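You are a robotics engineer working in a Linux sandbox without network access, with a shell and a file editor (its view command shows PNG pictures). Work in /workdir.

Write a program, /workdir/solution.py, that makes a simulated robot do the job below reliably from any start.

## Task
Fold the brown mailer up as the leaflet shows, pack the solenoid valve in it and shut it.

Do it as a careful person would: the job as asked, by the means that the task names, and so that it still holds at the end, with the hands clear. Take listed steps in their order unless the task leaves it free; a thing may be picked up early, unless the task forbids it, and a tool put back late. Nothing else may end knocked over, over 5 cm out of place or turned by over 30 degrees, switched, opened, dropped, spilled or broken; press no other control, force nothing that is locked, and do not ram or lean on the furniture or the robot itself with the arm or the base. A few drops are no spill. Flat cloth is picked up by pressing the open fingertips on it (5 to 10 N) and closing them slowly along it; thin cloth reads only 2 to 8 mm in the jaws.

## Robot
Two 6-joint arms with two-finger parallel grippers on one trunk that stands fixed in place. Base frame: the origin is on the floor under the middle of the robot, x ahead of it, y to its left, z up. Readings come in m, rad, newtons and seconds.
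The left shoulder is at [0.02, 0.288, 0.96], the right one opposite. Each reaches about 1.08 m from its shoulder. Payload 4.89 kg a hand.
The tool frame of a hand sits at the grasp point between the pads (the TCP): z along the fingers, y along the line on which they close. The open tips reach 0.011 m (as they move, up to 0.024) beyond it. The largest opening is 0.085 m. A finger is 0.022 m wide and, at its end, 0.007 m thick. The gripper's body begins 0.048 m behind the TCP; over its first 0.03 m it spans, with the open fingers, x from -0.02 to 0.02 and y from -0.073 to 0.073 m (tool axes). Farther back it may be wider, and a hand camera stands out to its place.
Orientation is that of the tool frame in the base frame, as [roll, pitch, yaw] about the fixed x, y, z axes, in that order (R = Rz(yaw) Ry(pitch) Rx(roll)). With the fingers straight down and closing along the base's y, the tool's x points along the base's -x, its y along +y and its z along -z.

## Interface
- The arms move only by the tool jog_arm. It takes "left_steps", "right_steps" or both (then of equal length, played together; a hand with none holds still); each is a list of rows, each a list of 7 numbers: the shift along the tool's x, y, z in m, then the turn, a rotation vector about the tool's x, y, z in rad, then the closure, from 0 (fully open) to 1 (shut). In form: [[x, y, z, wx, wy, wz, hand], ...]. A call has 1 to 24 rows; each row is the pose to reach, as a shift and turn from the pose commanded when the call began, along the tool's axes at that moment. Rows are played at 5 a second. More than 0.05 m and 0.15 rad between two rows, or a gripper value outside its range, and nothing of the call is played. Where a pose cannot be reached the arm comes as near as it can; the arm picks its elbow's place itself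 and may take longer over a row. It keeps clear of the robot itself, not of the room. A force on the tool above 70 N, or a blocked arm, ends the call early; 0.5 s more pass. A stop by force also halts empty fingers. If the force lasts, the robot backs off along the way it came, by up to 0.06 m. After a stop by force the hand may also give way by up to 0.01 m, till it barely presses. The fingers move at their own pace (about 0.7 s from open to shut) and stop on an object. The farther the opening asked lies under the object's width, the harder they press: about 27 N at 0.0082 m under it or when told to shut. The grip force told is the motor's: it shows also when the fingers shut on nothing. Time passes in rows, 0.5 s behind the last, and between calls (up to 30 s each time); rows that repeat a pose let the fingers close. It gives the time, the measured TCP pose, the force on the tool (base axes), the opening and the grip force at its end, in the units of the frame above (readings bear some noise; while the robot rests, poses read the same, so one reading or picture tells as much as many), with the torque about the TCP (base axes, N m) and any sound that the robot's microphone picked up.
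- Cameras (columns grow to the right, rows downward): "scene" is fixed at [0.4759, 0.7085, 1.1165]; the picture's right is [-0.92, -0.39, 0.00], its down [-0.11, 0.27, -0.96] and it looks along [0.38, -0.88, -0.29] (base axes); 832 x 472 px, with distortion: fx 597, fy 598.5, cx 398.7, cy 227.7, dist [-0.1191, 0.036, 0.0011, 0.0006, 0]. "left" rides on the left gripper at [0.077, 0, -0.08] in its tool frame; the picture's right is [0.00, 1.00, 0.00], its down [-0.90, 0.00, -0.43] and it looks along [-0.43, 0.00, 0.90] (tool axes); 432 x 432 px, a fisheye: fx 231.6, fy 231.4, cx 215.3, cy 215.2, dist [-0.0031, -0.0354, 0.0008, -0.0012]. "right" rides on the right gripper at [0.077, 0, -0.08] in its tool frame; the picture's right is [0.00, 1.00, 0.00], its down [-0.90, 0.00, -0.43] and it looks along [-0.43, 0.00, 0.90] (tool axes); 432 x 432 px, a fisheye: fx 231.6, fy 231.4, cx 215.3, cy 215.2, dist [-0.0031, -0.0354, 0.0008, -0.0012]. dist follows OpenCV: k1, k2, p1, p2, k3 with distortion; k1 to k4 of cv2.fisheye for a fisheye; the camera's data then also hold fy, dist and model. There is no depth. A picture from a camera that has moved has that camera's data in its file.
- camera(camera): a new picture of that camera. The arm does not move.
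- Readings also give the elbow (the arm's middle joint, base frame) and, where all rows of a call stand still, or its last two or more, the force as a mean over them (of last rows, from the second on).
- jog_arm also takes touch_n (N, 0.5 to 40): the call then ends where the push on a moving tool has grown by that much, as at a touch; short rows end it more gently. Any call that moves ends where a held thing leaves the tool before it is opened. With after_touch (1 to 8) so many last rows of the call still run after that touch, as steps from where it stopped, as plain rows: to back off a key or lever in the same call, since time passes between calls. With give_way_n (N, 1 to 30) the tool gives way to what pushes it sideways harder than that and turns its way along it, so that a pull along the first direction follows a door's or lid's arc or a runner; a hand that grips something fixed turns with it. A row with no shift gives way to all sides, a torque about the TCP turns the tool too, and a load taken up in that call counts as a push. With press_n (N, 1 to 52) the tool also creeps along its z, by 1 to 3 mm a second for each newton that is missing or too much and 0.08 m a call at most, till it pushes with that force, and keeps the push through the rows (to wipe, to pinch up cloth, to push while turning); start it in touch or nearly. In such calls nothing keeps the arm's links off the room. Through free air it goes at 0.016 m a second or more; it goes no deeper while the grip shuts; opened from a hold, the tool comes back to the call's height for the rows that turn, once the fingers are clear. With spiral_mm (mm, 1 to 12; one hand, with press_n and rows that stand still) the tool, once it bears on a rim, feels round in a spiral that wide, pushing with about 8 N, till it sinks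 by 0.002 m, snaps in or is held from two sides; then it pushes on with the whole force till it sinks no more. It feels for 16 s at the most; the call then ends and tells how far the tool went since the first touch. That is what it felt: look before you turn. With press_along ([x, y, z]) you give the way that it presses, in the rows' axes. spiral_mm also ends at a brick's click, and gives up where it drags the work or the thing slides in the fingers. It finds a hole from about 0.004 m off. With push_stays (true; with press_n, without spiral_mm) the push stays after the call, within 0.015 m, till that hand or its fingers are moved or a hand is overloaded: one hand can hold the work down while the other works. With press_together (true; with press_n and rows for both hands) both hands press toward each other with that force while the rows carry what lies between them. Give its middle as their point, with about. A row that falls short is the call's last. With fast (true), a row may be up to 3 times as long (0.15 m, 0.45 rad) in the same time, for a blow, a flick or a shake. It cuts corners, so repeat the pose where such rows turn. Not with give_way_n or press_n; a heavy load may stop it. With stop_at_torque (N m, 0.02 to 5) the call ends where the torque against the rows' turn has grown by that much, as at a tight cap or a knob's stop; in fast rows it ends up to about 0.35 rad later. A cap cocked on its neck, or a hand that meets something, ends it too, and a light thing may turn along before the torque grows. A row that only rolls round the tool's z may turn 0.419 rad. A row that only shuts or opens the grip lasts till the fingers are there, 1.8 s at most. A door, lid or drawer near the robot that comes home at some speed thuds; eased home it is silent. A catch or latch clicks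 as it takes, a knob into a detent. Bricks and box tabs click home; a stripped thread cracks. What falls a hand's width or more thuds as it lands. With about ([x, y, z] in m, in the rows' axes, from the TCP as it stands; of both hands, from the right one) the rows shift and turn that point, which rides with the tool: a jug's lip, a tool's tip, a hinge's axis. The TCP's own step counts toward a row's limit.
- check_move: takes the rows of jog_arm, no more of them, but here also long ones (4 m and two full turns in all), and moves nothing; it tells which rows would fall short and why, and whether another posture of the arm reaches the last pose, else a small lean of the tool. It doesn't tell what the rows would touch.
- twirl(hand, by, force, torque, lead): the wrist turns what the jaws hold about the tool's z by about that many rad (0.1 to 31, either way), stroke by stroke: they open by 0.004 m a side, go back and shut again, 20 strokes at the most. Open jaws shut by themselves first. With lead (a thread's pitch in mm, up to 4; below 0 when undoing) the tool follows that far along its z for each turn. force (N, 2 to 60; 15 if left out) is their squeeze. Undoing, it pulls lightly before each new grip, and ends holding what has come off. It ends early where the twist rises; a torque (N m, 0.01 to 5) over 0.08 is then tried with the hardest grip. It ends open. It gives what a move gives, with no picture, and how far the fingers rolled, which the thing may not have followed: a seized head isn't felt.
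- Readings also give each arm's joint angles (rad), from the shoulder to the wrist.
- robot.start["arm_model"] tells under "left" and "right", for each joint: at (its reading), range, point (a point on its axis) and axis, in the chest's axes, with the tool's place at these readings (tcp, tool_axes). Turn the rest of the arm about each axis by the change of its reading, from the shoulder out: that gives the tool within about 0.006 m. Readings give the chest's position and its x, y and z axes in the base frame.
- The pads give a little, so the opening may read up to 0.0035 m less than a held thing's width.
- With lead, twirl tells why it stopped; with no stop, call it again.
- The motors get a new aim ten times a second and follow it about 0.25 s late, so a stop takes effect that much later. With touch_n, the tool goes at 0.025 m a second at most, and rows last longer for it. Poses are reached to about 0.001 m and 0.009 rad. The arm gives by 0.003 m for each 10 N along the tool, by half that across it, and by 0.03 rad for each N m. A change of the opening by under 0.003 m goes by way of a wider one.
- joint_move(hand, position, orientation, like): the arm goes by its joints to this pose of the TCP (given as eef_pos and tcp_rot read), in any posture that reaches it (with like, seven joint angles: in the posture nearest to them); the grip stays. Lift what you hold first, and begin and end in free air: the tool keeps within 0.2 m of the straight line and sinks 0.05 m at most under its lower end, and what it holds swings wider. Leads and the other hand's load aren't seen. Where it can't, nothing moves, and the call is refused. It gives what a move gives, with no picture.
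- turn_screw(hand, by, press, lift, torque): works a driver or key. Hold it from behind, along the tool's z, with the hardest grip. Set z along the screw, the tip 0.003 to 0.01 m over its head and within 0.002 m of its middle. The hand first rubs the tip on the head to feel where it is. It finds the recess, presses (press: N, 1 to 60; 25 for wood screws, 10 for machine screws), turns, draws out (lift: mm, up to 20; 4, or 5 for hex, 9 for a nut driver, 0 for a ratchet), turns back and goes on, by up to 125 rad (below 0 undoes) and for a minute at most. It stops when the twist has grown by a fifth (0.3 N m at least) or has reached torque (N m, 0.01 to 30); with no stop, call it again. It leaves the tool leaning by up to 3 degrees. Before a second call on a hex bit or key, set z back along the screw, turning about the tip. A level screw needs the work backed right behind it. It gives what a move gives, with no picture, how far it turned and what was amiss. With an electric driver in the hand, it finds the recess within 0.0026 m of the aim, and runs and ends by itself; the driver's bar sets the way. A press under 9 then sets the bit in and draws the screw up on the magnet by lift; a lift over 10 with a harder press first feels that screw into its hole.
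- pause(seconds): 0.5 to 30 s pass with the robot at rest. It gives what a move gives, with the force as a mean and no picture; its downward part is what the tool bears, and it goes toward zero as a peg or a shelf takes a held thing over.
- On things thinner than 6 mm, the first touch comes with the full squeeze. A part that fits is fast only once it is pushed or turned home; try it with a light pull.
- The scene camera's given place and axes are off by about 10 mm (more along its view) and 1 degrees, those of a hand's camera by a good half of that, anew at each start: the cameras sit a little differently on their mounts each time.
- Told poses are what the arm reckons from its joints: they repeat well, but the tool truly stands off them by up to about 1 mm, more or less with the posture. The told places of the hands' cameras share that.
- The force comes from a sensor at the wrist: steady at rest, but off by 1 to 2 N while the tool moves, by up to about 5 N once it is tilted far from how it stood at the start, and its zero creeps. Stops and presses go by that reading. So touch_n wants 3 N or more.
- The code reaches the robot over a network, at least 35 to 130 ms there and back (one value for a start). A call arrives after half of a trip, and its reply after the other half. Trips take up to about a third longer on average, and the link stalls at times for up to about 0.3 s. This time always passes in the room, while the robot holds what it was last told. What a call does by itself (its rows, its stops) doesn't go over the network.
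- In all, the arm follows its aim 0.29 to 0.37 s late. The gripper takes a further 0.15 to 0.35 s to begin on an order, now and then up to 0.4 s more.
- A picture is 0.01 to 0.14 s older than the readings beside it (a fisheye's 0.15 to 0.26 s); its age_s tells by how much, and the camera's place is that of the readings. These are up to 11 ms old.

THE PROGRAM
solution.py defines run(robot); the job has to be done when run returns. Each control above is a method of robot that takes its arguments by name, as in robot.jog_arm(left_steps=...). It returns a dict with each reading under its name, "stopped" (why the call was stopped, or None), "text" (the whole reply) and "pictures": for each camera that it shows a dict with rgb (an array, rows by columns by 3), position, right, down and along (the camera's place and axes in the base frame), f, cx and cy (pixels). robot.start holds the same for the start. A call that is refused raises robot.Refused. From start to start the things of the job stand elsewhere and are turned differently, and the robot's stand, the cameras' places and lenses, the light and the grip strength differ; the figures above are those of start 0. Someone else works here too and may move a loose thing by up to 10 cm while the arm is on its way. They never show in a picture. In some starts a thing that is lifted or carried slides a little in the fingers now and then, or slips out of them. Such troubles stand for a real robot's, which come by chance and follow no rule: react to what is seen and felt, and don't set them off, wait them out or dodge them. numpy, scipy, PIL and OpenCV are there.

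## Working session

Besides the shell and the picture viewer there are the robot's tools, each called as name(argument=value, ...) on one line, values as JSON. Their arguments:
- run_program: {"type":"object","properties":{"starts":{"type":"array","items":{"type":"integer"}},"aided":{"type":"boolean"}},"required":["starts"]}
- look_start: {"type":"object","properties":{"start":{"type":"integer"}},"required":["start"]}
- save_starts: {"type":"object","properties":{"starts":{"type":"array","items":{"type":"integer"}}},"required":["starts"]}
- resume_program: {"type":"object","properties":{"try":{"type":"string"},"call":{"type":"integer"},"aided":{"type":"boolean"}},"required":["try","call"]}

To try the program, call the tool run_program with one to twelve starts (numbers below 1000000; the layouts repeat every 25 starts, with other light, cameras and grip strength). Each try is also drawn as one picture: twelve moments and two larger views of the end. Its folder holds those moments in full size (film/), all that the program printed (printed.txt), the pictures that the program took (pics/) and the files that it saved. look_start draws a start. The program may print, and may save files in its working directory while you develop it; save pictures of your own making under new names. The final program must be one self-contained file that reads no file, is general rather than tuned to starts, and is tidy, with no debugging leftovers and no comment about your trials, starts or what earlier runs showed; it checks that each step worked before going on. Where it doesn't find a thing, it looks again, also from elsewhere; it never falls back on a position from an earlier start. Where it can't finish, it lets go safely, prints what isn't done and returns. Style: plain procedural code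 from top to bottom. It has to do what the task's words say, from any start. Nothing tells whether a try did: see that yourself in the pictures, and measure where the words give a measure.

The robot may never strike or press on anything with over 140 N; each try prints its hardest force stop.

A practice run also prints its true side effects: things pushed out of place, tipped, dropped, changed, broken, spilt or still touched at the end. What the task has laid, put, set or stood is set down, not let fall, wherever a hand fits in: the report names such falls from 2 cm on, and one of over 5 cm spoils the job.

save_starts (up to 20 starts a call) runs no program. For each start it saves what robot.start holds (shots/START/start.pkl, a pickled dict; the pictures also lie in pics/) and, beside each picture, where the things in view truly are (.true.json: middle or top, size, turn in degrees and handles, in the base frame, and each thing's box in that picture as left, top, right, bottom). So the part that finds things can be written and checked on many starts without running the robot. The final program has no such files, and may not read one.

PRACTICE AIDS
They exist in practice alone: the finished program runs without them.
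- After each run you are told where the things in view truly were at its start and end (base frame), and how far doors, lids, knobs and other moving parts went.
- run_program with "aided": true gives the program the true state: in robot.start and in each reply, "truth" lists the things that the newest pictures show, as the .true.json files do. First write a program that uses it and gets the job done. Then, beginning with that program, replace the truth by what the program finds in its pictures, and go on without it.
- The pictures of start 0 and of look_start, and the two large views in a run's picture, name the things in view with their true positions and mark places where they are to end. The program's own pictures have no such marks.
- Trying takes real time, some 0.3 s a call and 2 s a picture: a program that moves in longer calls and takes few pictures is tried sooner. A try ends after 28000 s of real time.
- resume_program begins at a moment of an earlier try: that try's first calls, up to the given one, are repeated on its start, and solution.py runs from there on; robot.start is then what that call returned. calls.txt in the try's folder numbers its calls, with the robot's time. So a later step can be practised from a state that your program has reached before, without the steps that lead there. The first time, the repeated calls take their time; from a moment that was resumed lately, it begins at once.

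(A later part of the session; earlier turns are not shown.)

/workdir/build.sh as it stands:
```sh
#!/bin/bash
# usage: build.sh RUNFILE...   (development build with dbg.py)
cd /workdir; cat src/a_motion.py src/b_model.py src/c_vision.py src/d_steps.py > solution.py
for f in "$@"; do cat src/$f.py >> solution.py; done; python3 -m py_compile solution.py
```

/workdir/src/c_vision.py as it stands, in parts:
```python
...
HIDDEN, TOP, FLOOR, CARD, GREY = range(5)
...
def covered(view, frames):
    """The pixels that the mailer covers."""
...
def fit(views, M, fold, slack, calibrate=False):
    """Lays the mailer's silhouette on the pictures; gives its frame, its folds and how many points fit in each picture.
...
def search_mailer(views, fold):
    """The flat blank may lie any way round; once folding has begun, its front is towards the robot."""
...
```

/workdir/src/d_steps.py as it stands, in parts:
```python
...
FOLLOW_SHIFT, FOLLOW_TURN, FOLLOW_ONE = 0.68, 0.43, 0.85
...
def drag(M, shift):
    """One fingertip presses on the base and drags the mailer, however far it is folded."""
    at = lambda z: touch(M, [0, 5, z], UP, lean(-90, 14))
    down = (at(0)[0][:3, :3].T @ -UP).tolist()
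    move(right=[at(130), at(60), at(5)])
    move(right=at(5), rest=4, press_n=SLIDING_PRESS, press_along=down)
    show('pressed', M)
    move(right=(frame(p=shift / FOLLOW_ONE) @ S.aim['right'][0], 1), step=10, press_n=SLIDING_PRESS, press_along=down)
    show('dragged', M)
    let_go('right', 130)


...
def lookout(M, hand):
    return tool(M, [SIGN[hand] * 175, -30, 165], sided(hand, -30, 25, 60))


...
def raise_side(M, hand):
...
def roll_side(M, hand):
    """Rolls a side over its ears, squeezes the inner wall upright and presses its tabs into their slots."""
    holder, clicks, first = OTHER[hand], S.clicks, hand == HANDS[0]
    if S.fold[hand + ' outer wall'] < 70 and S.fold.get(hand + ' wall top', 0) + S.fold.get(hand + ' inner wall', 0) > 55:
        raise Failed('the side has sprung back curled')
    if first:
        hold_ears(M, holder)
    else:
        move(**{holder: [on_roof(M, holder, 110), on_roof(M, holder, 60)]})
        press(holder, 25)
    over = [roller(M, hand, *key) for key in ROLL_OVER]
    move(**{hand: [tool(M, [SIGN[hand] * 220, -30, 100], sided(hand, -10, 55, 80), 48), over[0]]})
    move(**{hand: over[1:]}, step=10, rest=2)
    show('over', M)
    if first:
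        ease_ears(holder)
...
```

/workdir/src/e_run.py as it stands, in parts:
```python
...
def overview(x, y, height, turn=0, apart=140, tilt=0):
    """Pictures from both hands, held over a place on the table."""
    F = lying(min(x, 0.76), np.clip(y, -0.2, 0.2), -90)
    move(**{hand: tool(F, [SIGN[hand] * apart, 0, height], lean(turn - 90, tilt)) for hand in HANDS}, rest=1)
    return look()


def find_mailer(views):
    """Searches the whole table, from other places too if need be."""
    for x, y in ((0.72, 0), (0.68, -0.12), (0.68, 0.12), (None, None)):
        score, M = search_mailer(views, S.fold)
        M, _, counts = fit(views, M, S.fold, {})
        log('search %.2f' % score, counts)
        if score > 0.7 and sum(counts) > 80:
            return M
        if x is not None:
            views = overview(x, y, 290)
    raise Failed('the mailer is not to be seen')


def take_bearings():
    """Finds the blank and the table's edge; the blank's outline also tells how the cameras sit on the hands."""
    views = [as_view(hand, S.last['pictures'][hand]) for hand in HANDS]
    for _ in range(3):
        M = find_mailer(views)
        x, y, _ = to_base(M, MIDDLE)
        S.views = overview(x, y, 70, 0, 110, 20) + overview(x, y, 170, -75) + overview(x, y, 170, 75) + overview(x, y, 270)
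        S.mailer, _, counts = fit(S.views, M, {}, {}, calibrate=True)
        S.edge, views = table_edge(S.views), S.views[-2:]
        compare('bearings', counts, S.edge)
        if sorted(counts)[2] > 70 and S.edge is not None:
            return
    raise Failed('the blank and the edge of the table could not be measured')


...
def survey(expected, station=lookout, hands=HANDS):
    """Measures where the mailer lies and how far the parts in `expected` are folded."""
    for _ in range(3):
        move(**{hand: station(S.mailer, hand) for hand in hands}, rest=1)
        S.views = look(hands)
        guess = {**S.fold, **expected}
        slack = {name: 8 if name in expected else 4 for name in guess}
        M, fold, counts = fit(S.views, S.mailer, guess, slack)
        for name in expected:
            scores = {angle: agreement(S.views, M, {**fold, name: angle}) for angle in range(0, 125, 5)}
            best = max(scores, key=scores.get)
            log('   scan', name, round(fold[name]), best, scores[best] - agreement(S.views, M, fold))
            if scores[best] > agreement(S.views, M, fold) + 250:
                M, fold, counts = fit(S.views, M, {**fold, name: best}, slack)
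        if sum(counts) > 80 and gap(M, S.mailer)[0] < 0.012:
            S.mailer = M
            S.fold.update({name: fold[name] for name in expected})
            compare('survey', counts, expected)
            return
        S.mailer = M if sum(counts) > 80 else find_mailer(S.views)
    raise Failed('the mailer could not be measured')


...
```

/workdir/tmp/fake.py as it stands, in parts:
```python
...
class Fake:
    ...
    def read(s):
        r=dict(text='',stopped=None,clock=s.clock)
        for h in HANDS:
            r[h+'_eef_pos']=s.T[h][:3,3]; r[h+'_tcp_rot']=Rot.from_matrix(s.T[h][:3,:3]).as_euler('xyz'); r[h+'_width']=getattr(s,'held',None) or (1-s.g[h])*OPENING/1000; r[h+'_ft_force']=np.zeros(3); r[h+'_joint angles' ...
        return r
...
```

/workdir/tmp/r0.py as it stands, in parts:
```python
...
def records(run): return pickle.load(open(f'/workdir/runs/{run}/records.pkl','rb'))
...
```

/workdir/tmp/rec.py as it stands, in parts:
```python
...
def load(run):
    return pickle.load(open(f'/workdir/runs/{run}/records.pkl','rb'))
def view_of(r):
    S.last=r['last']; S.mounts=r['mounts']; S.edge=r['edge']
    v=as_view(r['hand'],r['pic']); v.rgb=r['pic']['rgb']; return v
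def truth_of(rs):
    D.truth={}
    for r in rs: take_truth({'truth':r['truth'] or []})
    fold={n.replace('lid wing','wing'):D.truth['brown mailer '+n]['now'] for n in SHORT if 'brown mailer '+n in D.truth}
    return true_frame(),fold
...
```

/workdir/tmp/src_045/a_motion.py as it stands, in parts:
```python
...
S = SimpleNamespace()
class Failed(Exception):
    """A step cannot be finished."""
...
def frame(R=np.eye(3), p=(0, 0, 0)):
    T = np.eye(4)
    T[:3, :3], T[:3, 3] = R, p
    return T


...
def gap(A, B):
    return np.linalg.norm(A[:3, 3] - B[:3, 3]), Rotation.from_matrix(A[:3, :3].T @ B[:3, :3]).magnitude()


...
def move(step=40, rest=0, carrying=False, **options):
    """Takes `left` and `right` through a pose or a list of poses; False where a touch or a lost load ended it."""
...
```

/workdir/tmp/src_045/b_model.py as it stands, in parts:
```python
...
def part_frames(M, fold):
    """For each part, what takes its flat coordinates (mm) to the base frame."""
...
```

```bash
cd /workdir && cat > tmp/q1.py <<'E'
exec(open('/workdir/tmp/rec.py').read())
import glob, os, collections
def log(*a): pass
def quality(views, M, fold):
    frames = part_frames(M, fold)
    out=[]
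    for v in views:
        k = v.kind[covered(v, frames) > 0]
        c = np.bincount(k, minlength=5)
        out.append(c)
    c=np.sum(out,0)
    return (c[TOP]+c[FLOOR])/max(c[1:].sum(),1), c[TOP]/max(c[1:].sum(),1), c[CARD]/max(c[1:].sum(),1)
def job(run):
    rs=load(run); res=[]
    i=0
    while i<len(rs)-1:
        a,b=rs[i],rs[i+1]
        if a['hand']=='left' and b['hand']=='right' and b['call']==a['call']+1 and a['mailer'] is not None and i+2<len(rs):
            nxt=rs[i+2]
            try: T,fold=truth_of([a,b])
            except KeyError: i+=2; continue
            if nxt['fold'] :
                vs=[view_of(a),view_of(b)]
                M,f=nxt['mailer'],nxt['fold']
                err=np.linalg.norm((M-T)[:2,3])*1000
                _,_,counts=fit(vs,M,f,{n:4 for n in f})
                res.append((run,a['call'],len(f),round(err),sum(counts),*np.round(quality(vs,M,f),3)))
            i+=2
        else: i+=1
    return res
if __name__=='__main__':
    from multiprocessing import Pool
    runs=[os.path.basename(r) for p in ('046_start*','050_start*','055_start*') for r in glob.glob('/workdir/runs/'+p)]
    R=sum(Pool(6).map(job,runs),[])
    good=[r for r in R if r[3]<5]; bad=[r for r in R if r[3]>=5]
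    by=collections.defaultdict(list)
    for r in good: by[r[2]].append(r[4:])
    for k in sorted(by):
        a=np.array(by[k]); print(k,len(a),'counts min %d med %d'%(a[:,0].min(),np.median(a[:,0])),'bad max %.3f'%a[:,1].max(),'top max %.3f'%a[:,2].max(),'card min %.3f'%a[:,3].min())
    for r in bad: print([x if isinstance(x,(str,int)) else float(x) for x in r])
E
nproc; time python3 tmp/q1.py
```

```text
2
1 18 counts min 236 med 253 bad max 0.004 top max 0.000 card min 0.991
2 18 counts min 235 med 258 bad max 0.010 top max 0.002 card min 0.977
4 18 counts min 262 med 282 bad max 0.024 top max 0.015 card min 0.953
6 18 counts min 287 med 305 bad max 0.024 top max 0.016 card min 0.944
7 18 counts min 291 med 314 bad max 0.025 top max 0.017 card min 0.943
8 18 counts min 279 med 321 bad max 0.029 top max 0.018 card min 0.937
10 21 counts min 299 med 328 bad max 0.053 top max 0.046 card min 0.914
12 34 counts min 573 med 590 bad max 0.022 top max 0.005 card min 0.963
13 17 counts min 598 med 622 bad max 0.025 top max 0.006 card min 0.962
14 17 counts min 631 med 664 bad max 0.028 top max 0.007 card min 0.959
16 17 counts min 772 med 803 bad max 0.135 top max 0.105 card min 0.843
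['046_start45', 137, 12, 46, 168, 0.019, 0.014, 0.961]
['046_start30', 156, 12, 48, 323, 0.019, 0.014, 0.956]
['046_start41', 141, 12, 49, 322, 0.022, 0.016, 0.956]
['046_start44', 146, 12, 46, 174, 0.022, 0.017, 0.953]
['046_start36', 173, 12, 47, 170, 0.021, 0.016, 0.96]
['046_start43', 145, 12, 49, 327, 0.023, 0.017, 0.956]
['046_start48', 170, 12, 46, 337, 0.023, 0.018, 0.951]
['046_start47', 155, 12, 49, 132, 0.018, 0.012, 0.952]
['046_start49', 149, 12, 47, 182, 0.017, 0.013, 0.963]
['046_start39', 140, 12, 50, 145, 0.026, 0.019, 0.956]
['046_start40', 170, 12, 51, 309, 0.022, 0.016, 0.958]
['046_start29', 173, 12, 48, 142, 0.016, 0.011, 0.963]
['050_start115', 177, 12, 46, 148, 0.02, 0.014, 0.961]
['050_start107', 133, 12, 48, 325, 0.018, 0.013, 0.949]
['050_start122', 162, 12, 47, 334, 0.017, 0.01, 0.954]
['050_start100', 148, 12, 48, 178, 0.018, 0.013, 0.961]
['050_start104', 158, 12, 45, 316, 0.018, 0.012, 0.964]
['055_start111', 161, 8, 132, 100, 0.409, 0.399, 0.554]
['055_start111', 164, 8, 114, 79, 0.374, 0.365, 0.586]
['055_start111', 167, 10, 162, 103, 0.465, 0.414, 0.488]
['055_start111', 174, 10, 91, 97, 0.203, 0.189, 0.758]
['055_start111', 180, 10, 110, 46, 0.178, 0.165, 0.776]
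['055_start111', 187, 10, 75, 93, 0.087, 0.073, 0.863]
['055_start111', 190, 10, 88, 114, 0.141, 0.126, 0.807]
['055_start111', 193, 10, 38, 357, 0.122, 0.097, 0.835]
['055_start111', 200, 10, 86, 112, 0.179, 0.146, 0.76]
['055_start111', 203, 10, 86, 106, 0.148, 0.141, 0.799]
['055_start111', 210, 10, 88, 100, 0.166, 0.152, 0.774]
['055_start111', 234, 10, 98, 89, 0.168, 0.151, 0.812]
['055_start111', 261, 10, 86, 44, 0.249, 0.191, 0.734]
['055_start111', 271, 10, 10, 383, 0.06, 0.017, 0.932]
['055_start111', 309, 10, 330, 0, 0.945, 0.893, 0.025]
['055_start111', 312, 10, 330, 5, 0.965, 0.854, 0.033]
['055_start111', 315, 10, 330, 0, 0.987, 0.873, 0.011]
real	0m24.122s
user	0m44.343s
sys	0m0.920s
```

```bash
cd /workdir && python3 - <<'E'
p='src/e_run.py'; s=open(p).read()
old=s[s.index("def find_mailer(views):"):s.index("def take_bearings")]
new='''def find_mailer(views, shapes=({},)):
    """Searches the whole table for the mailer in one of these shapes, from other places too if need be."""
    for x, y in ((0.72, 0), (0.68, -0.12), (0.68, 0.12), (None, None)):
        found = []
        for fold in shapes:
            score, M = search_mailer(views, fold)
            M, _, counts = fit(views, M, fold, {})
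            log('search %.2f' % score, counts)
            found.append((sum(counts) * (score > 0.7), M))
        count, M = max(found, key=lambda hit: hit[0])
        if count > 100:
            return M
        if x is not None:
            views = overview(x, y, 290)
    raise Failed('the mailer is not to be seen')


'''
s=s.replace(old,new)
s=s.replace("""        if sum(counts) > 80 and gap(M, S.mailer)[0] < 0.012:
            S.mailer = M
""","""        fits = np.mean(counts) > 80
        if fits and gap(M, S.mailer)[0] < 0.012:
            S.mailer = M
""")
s=s.replace("S.mailer = M if sum(counts) > 80 else find_mailer(S.views)","S.mailer = M if fits else find_mailer(S.views, (guess, S.fold))")
open(p,'w').write(s)
p='src/d_steps.py'; s=open(p).read()
s=s.replace("""        raise Failed('the side has sprung back curled')
""","""        raise Failed('the side has sprung back curled')
    if S.fold[hand + ' outer wall'] < 36:
        raise_side(M, hand)
""")
open(p,'w').write(s)
E
grep -h "== survey" runs/046_start*/log.txt runs/050_start*/log.txt | grep -E "\[[0-9]+\]$" | sed -E 's/.*\[([0-9]+)\]$/\1/' | sort -n | head -3
./build.sh e_run r dbg
```

```text
275
277
278
```

resume_program(try="050_start111", call=158, aided=true)

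```text
start 111: the program ran to its end; ended at 450 s after 78 calls; force stops 1, the hardest at 70 N; side effects: none; picture: runs/056_start111/film.png
truly, at the start (base frame, m): brown mailer middle [0.838, 0.088, 0.741], turned 56.0 degrees; solenoid valve middle [0.88, -0.205, 0.753], turned 122.0 degrees; brown mailer inside top [0.834, 0.09, 0.743], turned 56.0 degrees; brown mailer tuck flap middle [0.641, 0.221, 0.741], turned to -0.0 degrees (shut 90.0, open 0.0); brown mailer left lid wing middle [0.646, 0.095, 0.741], turned to 0.0 degrees (shut 90.0, open 0.0); brown mailer lid middle [0.704, 0.179, 0.741], turned to -0.0 degrees (shut 90.0, open 0.0); brown mailer left inner wall middle [0.735, -0.063, 0.741], turned to 0.0 degrees (shut 90.0, open 0.0); brown mailer right lid wing middle [0.761, 0.263, 0.741], turned to 0.0 degrees (shut 90.0, open 0.0); brown mailer left wall top middle [0.752, -0.038, 0.741], turned to 0.0 degrees (shut 90.0, open 0.0); brown mailer left back ear middle [0.708, 0.039, 0.741], turned to 0.0 degrees (shut 90.0, open 0.0); brown mailer back wall middle [0.77, 0.134, 0.741], turned to -0.0 degrees (shut 90.0, open 0.0); brown mailer left outer wall middle [0.77, -0.012, 0.741], turned to -0.0 degrees (shut 90.0, open 0.0); brown mailer left front ear middle [0.84, -0.051, 0.741], turned to -0.0 degrees (shut 90.0, open 0.0)
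truly, at the end (base frame, m): brown mailer middle [0.615, -0.019, 0.741], turned -87.0 degrees; solenoid valve middle [0.88, -0.205, 0.753], turned 122.0 degrees; brown mailer inside top [0.619, -0.019, 0.743], turned -87.0 degrees; brown mailer right lid wing middle [0.687, -0.117, 0.849], turned to -0.8 degrees (shut 90.0, open 0.0); brown mailer left lid wing middle [0.675, 0.086, 0.849], turned to 0.8 degrees (shut 90.0, open 0.0); brown mailer right wall top middle [0.62, -0.109, 0.797], turned to 87.8 degrees (shut 90.0, open 0.0); brown mailer left wall top middle [0.61, 0.071, 0.797], turned to 89.3 degrees (shut 90.0, open 0.0); brown mailer right outer wall middle [0.62, -0.113, 0.769], turned to 89.4 degrees (shut 90.0, open 0.0); brown mailer left outer wall middle [0.61, 0.074, 0.769], turned to 89.4 degrees (shut 90.0, open 0.0); brown mailer right inner wall middle [0.62, -0.105, 0.77], turned to 91.4 degrees (shut 90.0, open 0.0); brown mailer left inner wall middle [0.611, 0.067, 0.77], turned to 90.0 degrees (shut 90.0, open 0.0); brown mailer right back ear middle [0.653, -0.107, 0.77], turned to 89.4 degrees (shut 90.0, open 0.0); brown mailer left back ear middle [0.644, 0.073, 0.77], turned to 89.4 degrees (shut 90.0, open 0.0); brown mailer tuck flap middle [0.69, -0.015, 0.924], turned to 0.8 degrees (shut 90.0, open 0.0); brown mailer lid middle [0.681, -0.016, 0.848], turned to -1.1 degrees (shut 90.0, open 0.0); brown mailer front wall middle [0.56, -0.022, 0.769], turned to 87.8 degrees (shut 90.0, open 0.0)
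truly, parts that move: brown mailer tuck flap turns from 90 (shut) to 0 (open) degrees: -0 at the start, -0 to 0.9 on the way, 0.8 at the end; brown mailer left lid wing turns from 90 (shut) to 0 (open) degrees: 0 at the start, 0 to 0.9 on the way, 0.8 at the end; brown mailer lid turns from 90 (shut) to 0 (open) degrees: -0 at the start, -5.9 to -0 on the way, -1.1 at the end; brown mailer left inner wall turns from 90 (shut) to 0 (open) degrees: 0 at the start, -0.8 to 107.8 on the way, 90 at the end; brown mailer right lid wing turns from 90 (shut) to 0 (open) degrees: 0 at the start, -0.9 to 0 on the way, -0.8 at the end; brown mailer left wall top turns from 90 (shut) to 0 (open) degrees: 0 at the start, 0 to 90.5 on the way, 89.3 at the end; brown mailer left back ear turns from 90 (shut) to 0 (open) degrees: 0 at the start, 0 to 91 on the way, 89.4 at the end; brown mailer back wall turns from 90 (shut) to 0 (open) degrees: -0 at the start, -0 to 88.3 on the way, 84.2 at the end
finished
```

```bash
cd /workdir && cat runs/056_start111/log.txt | sed -E "s/box \[([^]]*)\]/\1/; s/, 0\.741//" | cut -c1-240
```

```text
   scan left outer wall 107 110 4.0
   scan left wall top 90 60 0.0
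   scan left inner wall 90 0 0.0
   scan front wall 85 105 104.0
   scan back wall 92 90 52.5
search 0.91 [96, 115]
search 0.85 [92, 179]
   scan left outer wall 94 25 2267.0
   scan left wall top 91 0 443.5
   scan left inner wall 65 35 1606.0
   scan front wall 78 85 8.5
   scan back wall 75 75 -29.0
[165 318s] == survey at 0.046,-0.162,-84.1 err 0.9,-0.7,-0.0 B=75 F=78 Lo=42/40 Lt=-24/6 Li=27/-1 [216, 200]
{'back wall': 75, 'front wall': 78, 'left front ear': 89, 'left back ear': 91, 'right front ear': 89, 'right back ear': 91, 'left outer wall': 42, 'right outer wall': 48, 'left wall top': -24, 'left inner wall': 27}
[167 323s] pressed: 0.627, -0.161 y-84 F=77 B=74 LFe=91 RFe=94 LBe=88 RBe=88 Lo=40 Lt=6 Ro=45 | r -0,6,4.7 F0,-3,10 w0
   ! 168 ["right hand out of reach, approached as far as the arm can: row 12 (row 12: the arm would meet the robot's body"]
[168 326s] dragged: 0.625, -0.083 y-86 F=76 B=69 LFe=90 RFe=93 LBe=88 RBe=88 Lo=44 Lt=6 Ro=43 | r -109,6,5.1 F4,-2,10 w0
   ! 169 ['stopped in row 5 (right hand): the force on the tool passed its limit at 70 N (the readings are from after the'] ['l', array([-1.,  1.,  2.]), array([-0.1,  0. , -0.1])] ['r', array([ 0.,  0., -1.]), array([-0.1, -0.1, -0.1])]
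search 0.98 [143, 119]
search 0.98 [143, 119]
[178 338s] == survey at 0.045,-0.083,-85.9 err 1.0,0.0,0.1 Lt=-24/6 Li=27/-1 [212, 195]
[180 343s] pressed: 0.626, -0.082 y-86 F=76 B=69 LFe=90 RFe=93 LBe=88 RBe=88 Lo=44 Lt=6 Ro=43 | r -0,5,4.8 F1,-3,10 w0
[181 345s] dragged: 0.62, -0.017 y-87 F=76 B=68 LFe=90 RFe=93 LBe=88 RBe=88 Lo=46 Lt=6 Ro=43 | r -98,-5,4.8 F5,-1,12 w0
[188 351s] == survey at 0.039,-0.018,-87.0 err 0.6,-0.9,-0.0 Lt=-24/6 Li=27/-1 [175, 191]
[190 356s] pressed: 0.62, -0.017 y-87 F=76 B=68 LFe=90 RFe=93 LBe=88 RBe=88 Lo=46 Lt=6 Ro=43 | r 0,5,4.8 F2,-3,10 w0
[191 357s] dragged: 0.615, -0.017 y-87 F=76 B=68 LFe=90 RFe=93 LBe=88 RBe=88 Lo=46 Lt=6 Ro=43 | r -0,-3,5.0 F-0,4,11 w0
[195 361s] == survey at 0.033,-0.017,-87.0 err 0.2,-0.7,0.1 Lt=-24/6 Li=27/-1 [164, 172]
[201 375s] ears held: 0.614, -0.017 y-87 F=93 B=88 lid=-6 RFe=94 RBe=88 Lt=6 Ro=43 | r 89,2,35.3 F0,-1,13 w21
[203 382s] over: 0.614, -0.017 y-87 F=93 LFe=90 RFe=94 LBe=90 RBe=89 Lo=90 Lt=52 Li=13 Ro=43 | l -76,0,65.5 F-3,-1,3 w48 | r 89,2,35.2 F-0,-2,20 w22
[206 387s] eased: 0.614, -0.017 y-87 F=87 LFe=90 RFe=94 LBe=90 RBe=88 Lo=90 Lt=54 Li=12 Ro=43 | l -75,1,65.3 F-2,-1,3 w48 | r 90,0,39.3 F1,0,3 w20
[207 389s] rolled: 0.614, -0.017 y-87 F=87 B=84 LFe=90 RFe=94 LBe=90 RBe=88 Lo=90 Lt=90 Li=42 Ro=43 | l -73,0,24.4 F-0,1,3 w48 | r 90,0,39.3 F-0,-1,3 w20
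[208 393s] squeezed: 0.615, -0.019 y-87 F=88 LFe=90 RFe=96 LBe=90 RBe=90 Lo=90 Lt=72 Li=108 Ro=43 | l -87,1,13.6 F-1,0,6 w9 | r 90,1,39.7 F-1,0,4 w20
[210 399s] released: 0.615, -0.019 y-87 F=88 LFe=90 RFe=96 LBe=90 RBe=90 Lo=90 Lt=74 Li=105 Ro=43 | l -90,0,90.0 F-0,-0,0 w0 | r 90,1,39.7 F-0,-1,5 w20
   ! 212 ['heard: click, click']
[213 404s] roof: 0.615, -0.019 y-87 F=88 LFe=90 RFe=96 LBe=90 RBe=90 Lo=90 Lt=86 Li=94 Ro=43 | l -88,0,57.4 F1,-5,20 w0 | r 90,0,39.7 F-0,-1,3 w20
   scan left outer wall 90 95 5.5
   scan left wall top 79 60 0.0
   scan left inner wall 93 0 0.0
   scan front wall 90 90 0.0
   scan back wall 84 85 -167.0
[219 412s] == survey at 0.035,-0.020,-86.8 err 0.6,-0.5,0.1 B=84 F=90 Lo=90/90 Lt=79/85 Li=93/94 [168, 198]
[223 426s] over: 0.615, -0.019 y-87 LFe=90 RFe=94 LBe=91 RBe=92 Lo=90 Lt=89 Li=91 Ro=91 Rt=54 Ri=13 | l -88,1,57.4 F0,-3,23 w0 | r 75,-0,64.5 F2,1,2 w48
[223 426s] eased: 0.615, -0.019 y-87 LFe=90 RFe=94 LBe=91 RBe=92 Lo=90 Lt=89 Li=91 Ro=91 Rt=54 Ri=13 | l -88,1,57.4 F0,-3,23 w0 | r 75,-0,64.5 F2,1,2 w48
[224 428s] rolled: 0.615, -0.019 y-87 F=88 B=84 LFe=90 RFe=94 LBe=90 RBe=90 Lo=90 Lt=90 Li=91 Ro=90 Rt=92 Ri=40 | l -89,1,57.3 F0,-3,23 w0 | r 73,-0,23.7 F-0,-0,2 w48
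[225 432s] squeezed: 0.615, -0.019 y-87 F=88 LFe=90 RFe=90 LBe=90 RBe=90 Lo=90 Lt=90 Li=90 Ro=90 Rt=70 Ri=110 | l -89,1,57.2 F-3,-2,26 w0 | r 90,-0,12.5 F6,0,5 w9
[227 438s] released: 0.616, -0.019 y-87 LFe=90 RFe=90 LBe=90 RBe=90 Lo=90 Lt=90 Li=90 Ro=90 Rt=73 Ri=106 | l -88,1,57.1 F1,-1,23 w0 | r 89,0,89.8 F-0,-1,-0 w0
   ! 229 ['heard: click, click']
[230 443s] roof: 0.616, -0.019 y-87 LFe=90 RFe=90 LBe=90 RBe=90 Lo=90 Lt=90 Li=90 Ro=90 Rt=88 Ri=92 | l -88,1,57.0 F-1,-1,25 w0 | r 88,-0,57.5 F-1,-6,19 w0
   scan right outer wall 90 95 1.0
   scan right wall top 90 65 0.0
   scan right inner wall 90 0 0.0
   scan front wall 89 90 1.0
   scan back wall 84 85 -68.5
[236 450s] == survey at 0.035,-0.019,-86.9 err 0.5,-0.4,0.0 B=84 F=89 Ro=90/89 Lt=79/89 Rt=90/88 Ri=90/91 [177, 188]
```

```bash
cd /workdir; sed -n '/^def roll_side/,/^# -/p' src/d_steps.py; sed -n '/^def slide_mailer/,/^def coil_in_box/p' src/e_run.py; sed -n 160,172p runs/056_start111/calls.txt | cut -c1-200; ls runs/056_start111 runs/056_start111/film
```

```text
def roll_side(M, hand):
    """Rolls a side over its ears, squeezes the inner wall upright and presses its tabs into their slots."""
    holder, clicks, first = OTHER[hand], S.clicks, hand == HANDS[0]
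    if S.fold[hand + ' outer wall'] < 70 and S.fold.get(hand + ' wall top', 0) + S.fold.get(hand + ' inner wall', 0) > 55:
        raise Failed('the side has sprung back curled')
    if S.fold[hand + ' outer wall'] < 36:
        raise_side(M, hand)
    if first:
        hold_ears(M, holder)
    else:
        move(**{holder: [on_roof(M, holder, 110), on_roof(M, holder, 60)]})
        press(holder, 25)
    over = [roller(M, hand, *key) for key in ROLL_OVER]
    move(**{hand: [tool(M, [SIGN[hand] * 220, -30, 100], sided(hand, -10, 55, 80), 48), over[0]]})
    move(**{hand: over[1:]}, step=10, rest=2)
    show('over', M)
    if first:
        ease_ears(holder)
    show('eased', M)
    move(**{hand: [roller(M, hand, *key) for key in ROLL_DOWN]}, step=8)
    show('rolled', M)
    squeeze_side(M, hand)
    move(**{hand: roller(M, hand, 75, 12, 0, 30)}, rest=4)
    move(**{hand: [roller(M, hand, 75, 90, 0, 30), on_roof(M, hand, 90)]}, rest=4)
    show('released', M)
    move(**{hand: on_roof(M, hand, 62)})
    press(hand, 20)
    wait(1)
    show('roof', M)
    let_go(hand)
    let_go(holder, 40)
    move(**{h: [raised(S.aim[h], 40), lookout(M, h)] for h in HANDS})
    return S.clicks > clicks


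# ---------------------------------------------------------------- the valve
def slide_mailer(x, y):
    attempt(drag, S.mailer, np.array([x, y, 0]))
    S.mailer = frame(p=[x, y, 0]) @ S.mailer
    survey({})


def shift_mailer(from_edge):
    """Keeps the middle of the base at that distance from the table's edge."""
    if max(S.fold.values(), default=0) < 15 and abs(wrap(yaw_of(S.mailer) + 90)) > 5:
        bring_blank_to_edge()
    for _ in range(5):
        x, y = S.edge + from_edge - S.mailer[0, 3], -S.mailer[1, 3]
        if abs(x) < 0.008 and abs(y) < 0.04:
            return
        slide_mailer(x, y * (abs(y) > 0.02))
    raise Failed('the mailer does not slide into place')


def fold_step(action, hands, expected, short, at_edge=True, station=lookout):
    """Repeats an action until it tells of no fault and the folds are seen within `short` degrees of the expected ones."""
    for _ in range(3):
        if at_edge:
            shift_mailer(AT_EDGE)
        sound = attempt(action, S.mailer, *hands)
        survey(expected, station)
        if sound and all(S.fold[name] > angle - short for name, angle in expected.items()):
            return
    raise Failed('it did not stay folded: ' + ', '.join(expected))


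def coil_in_box():
160 314.1 s jog_arm
161 314.2 s camera
162 314.3 s camera
163 317.6 s jog_arm
164 317.7 s camera
165 317.8 s camera
166 321.3 s jog_arm
167 323.0 s jog_arm
168 326.2 s jog_arm
169 327.7 s jog_arm
170 330.0 s jog_arm
171 331.6 s jog_arm
172 332.9 s jog_arm
runs/056_start111:
calls.txt
film
film.png
log.txt
pics
printed.txt
records.pkl
solution.py

runs/056_start111/film:
00_309s.png
01_326s.png
02_326s.png
03_345s.png
04_365s.png
05_365s.png
06_384s.png
07_384s.png
08_405s.png
09_428s.png
10_428s.png
11_450s.png
```

View /workdir/runs/056_start111/film/01_326s.png

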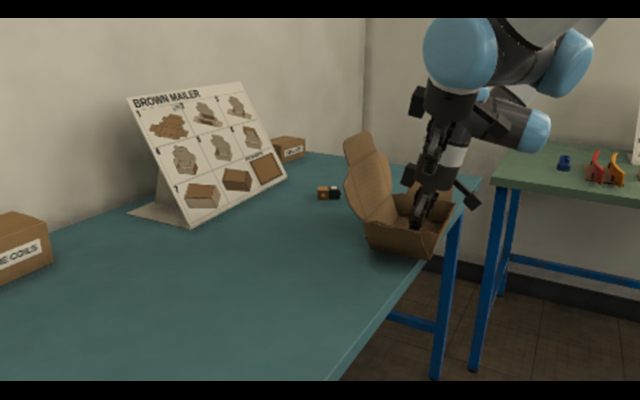

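```bash
cd /workdir && python3 - <<'E'
import pickle, numpy as np
recs = pickle.load(open('/workdir/runs/056_start111/records.pkl','rb'))
for r in recs[:12:2]:
    L=r['last']; print(r['call'], [ (np.round(L[h+'_eef_pos'],3).tolist(), np.round(L[h+'_joint angles'],2).tolist()) for h in ('left','right')])
E
grep -n "out of reach" -r runs/04[4-6]_start*/log.txt runs/050_start*/log.txt | cut -c1-200 | head
```

```text
161 [([0.574, 0.184, 0.927], [0.03, 0.17, 0.0, 2.11, 2.52, 1.2, 0.06]), ([0.571, -0.184, 0.926], [0.03, 0.17, 0.0, 2.12, 2.53, 1.21, 0.08])]
164 [([0.574, 0.019, 0.927], [0.36, 0.34, 0.0, 1.92, 2.63, 1.33, 0.5]), ([0.608, -0.347, 0.928], [-0.31, 0.18, 0.0, 2.04, 2.28, 1.14, -0.38])]
174 [([0.557, 0.18, 0.926], [0.05, 0.14, 0.0, 2.17, 2.6, 1.23, 0.2]), ([0.593, -0.186, 0.927], [0.02, 0.22, 0.0, 2.04, 2.45, 1.18, -0.04])]
177 [([0.581, 0.1, 0.927], [0.21, 0.26, 0.0, 2.02, 2.6, 1.26, 0.31]), ([0.6, -0.268, 0.927], [-0.15, 0.18, 0.0, 2.07, 2.39, 1.16, -0.17])]
184 [([0.562, 0.182, 0.927], [0.04, 0.15, 0.0, 2.15, 2.57, 1.22, 0.16]), ([0.588, -0.186, 0.926], [0.02, 0.21, 0.0, 2.06, 2.48, 1.18, -0.01])]
187 [([0.575, 0.165, 0.927], [0.07, 0.19, 0.0, 2.1, 2.57, 1.22, 0.18]), ([0.593, -0.203, 0.927], [-0.02, 0.2, 0.0, 2.06, 2.47, 1.18, -0.03])]
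runs/050_start111/log.txt:64:   ! 162 ['left hand out of reach, approached as far as the arm can: row 14 (row 14: the arm would meet the other arm; sh', 'stopped in row 14 (left hand): the force on th
```

```bash
cd /workdir && python3 - <<'E'
p='src/d_steps.py'; s=open(p).read()
s=s.replace("""    move(right=[at(130), at(60), at(5)])
""","""    move(left=lookout(frame(p=[0, max(shift[1], 0) / FOLLOW_ONE, 0]) @ M, 'left'), right=[at(130), at(60), at(5)])
""")
open(p,'w').write(s)
E
./build.sh e_run dbg
```

```text
(no output)
```

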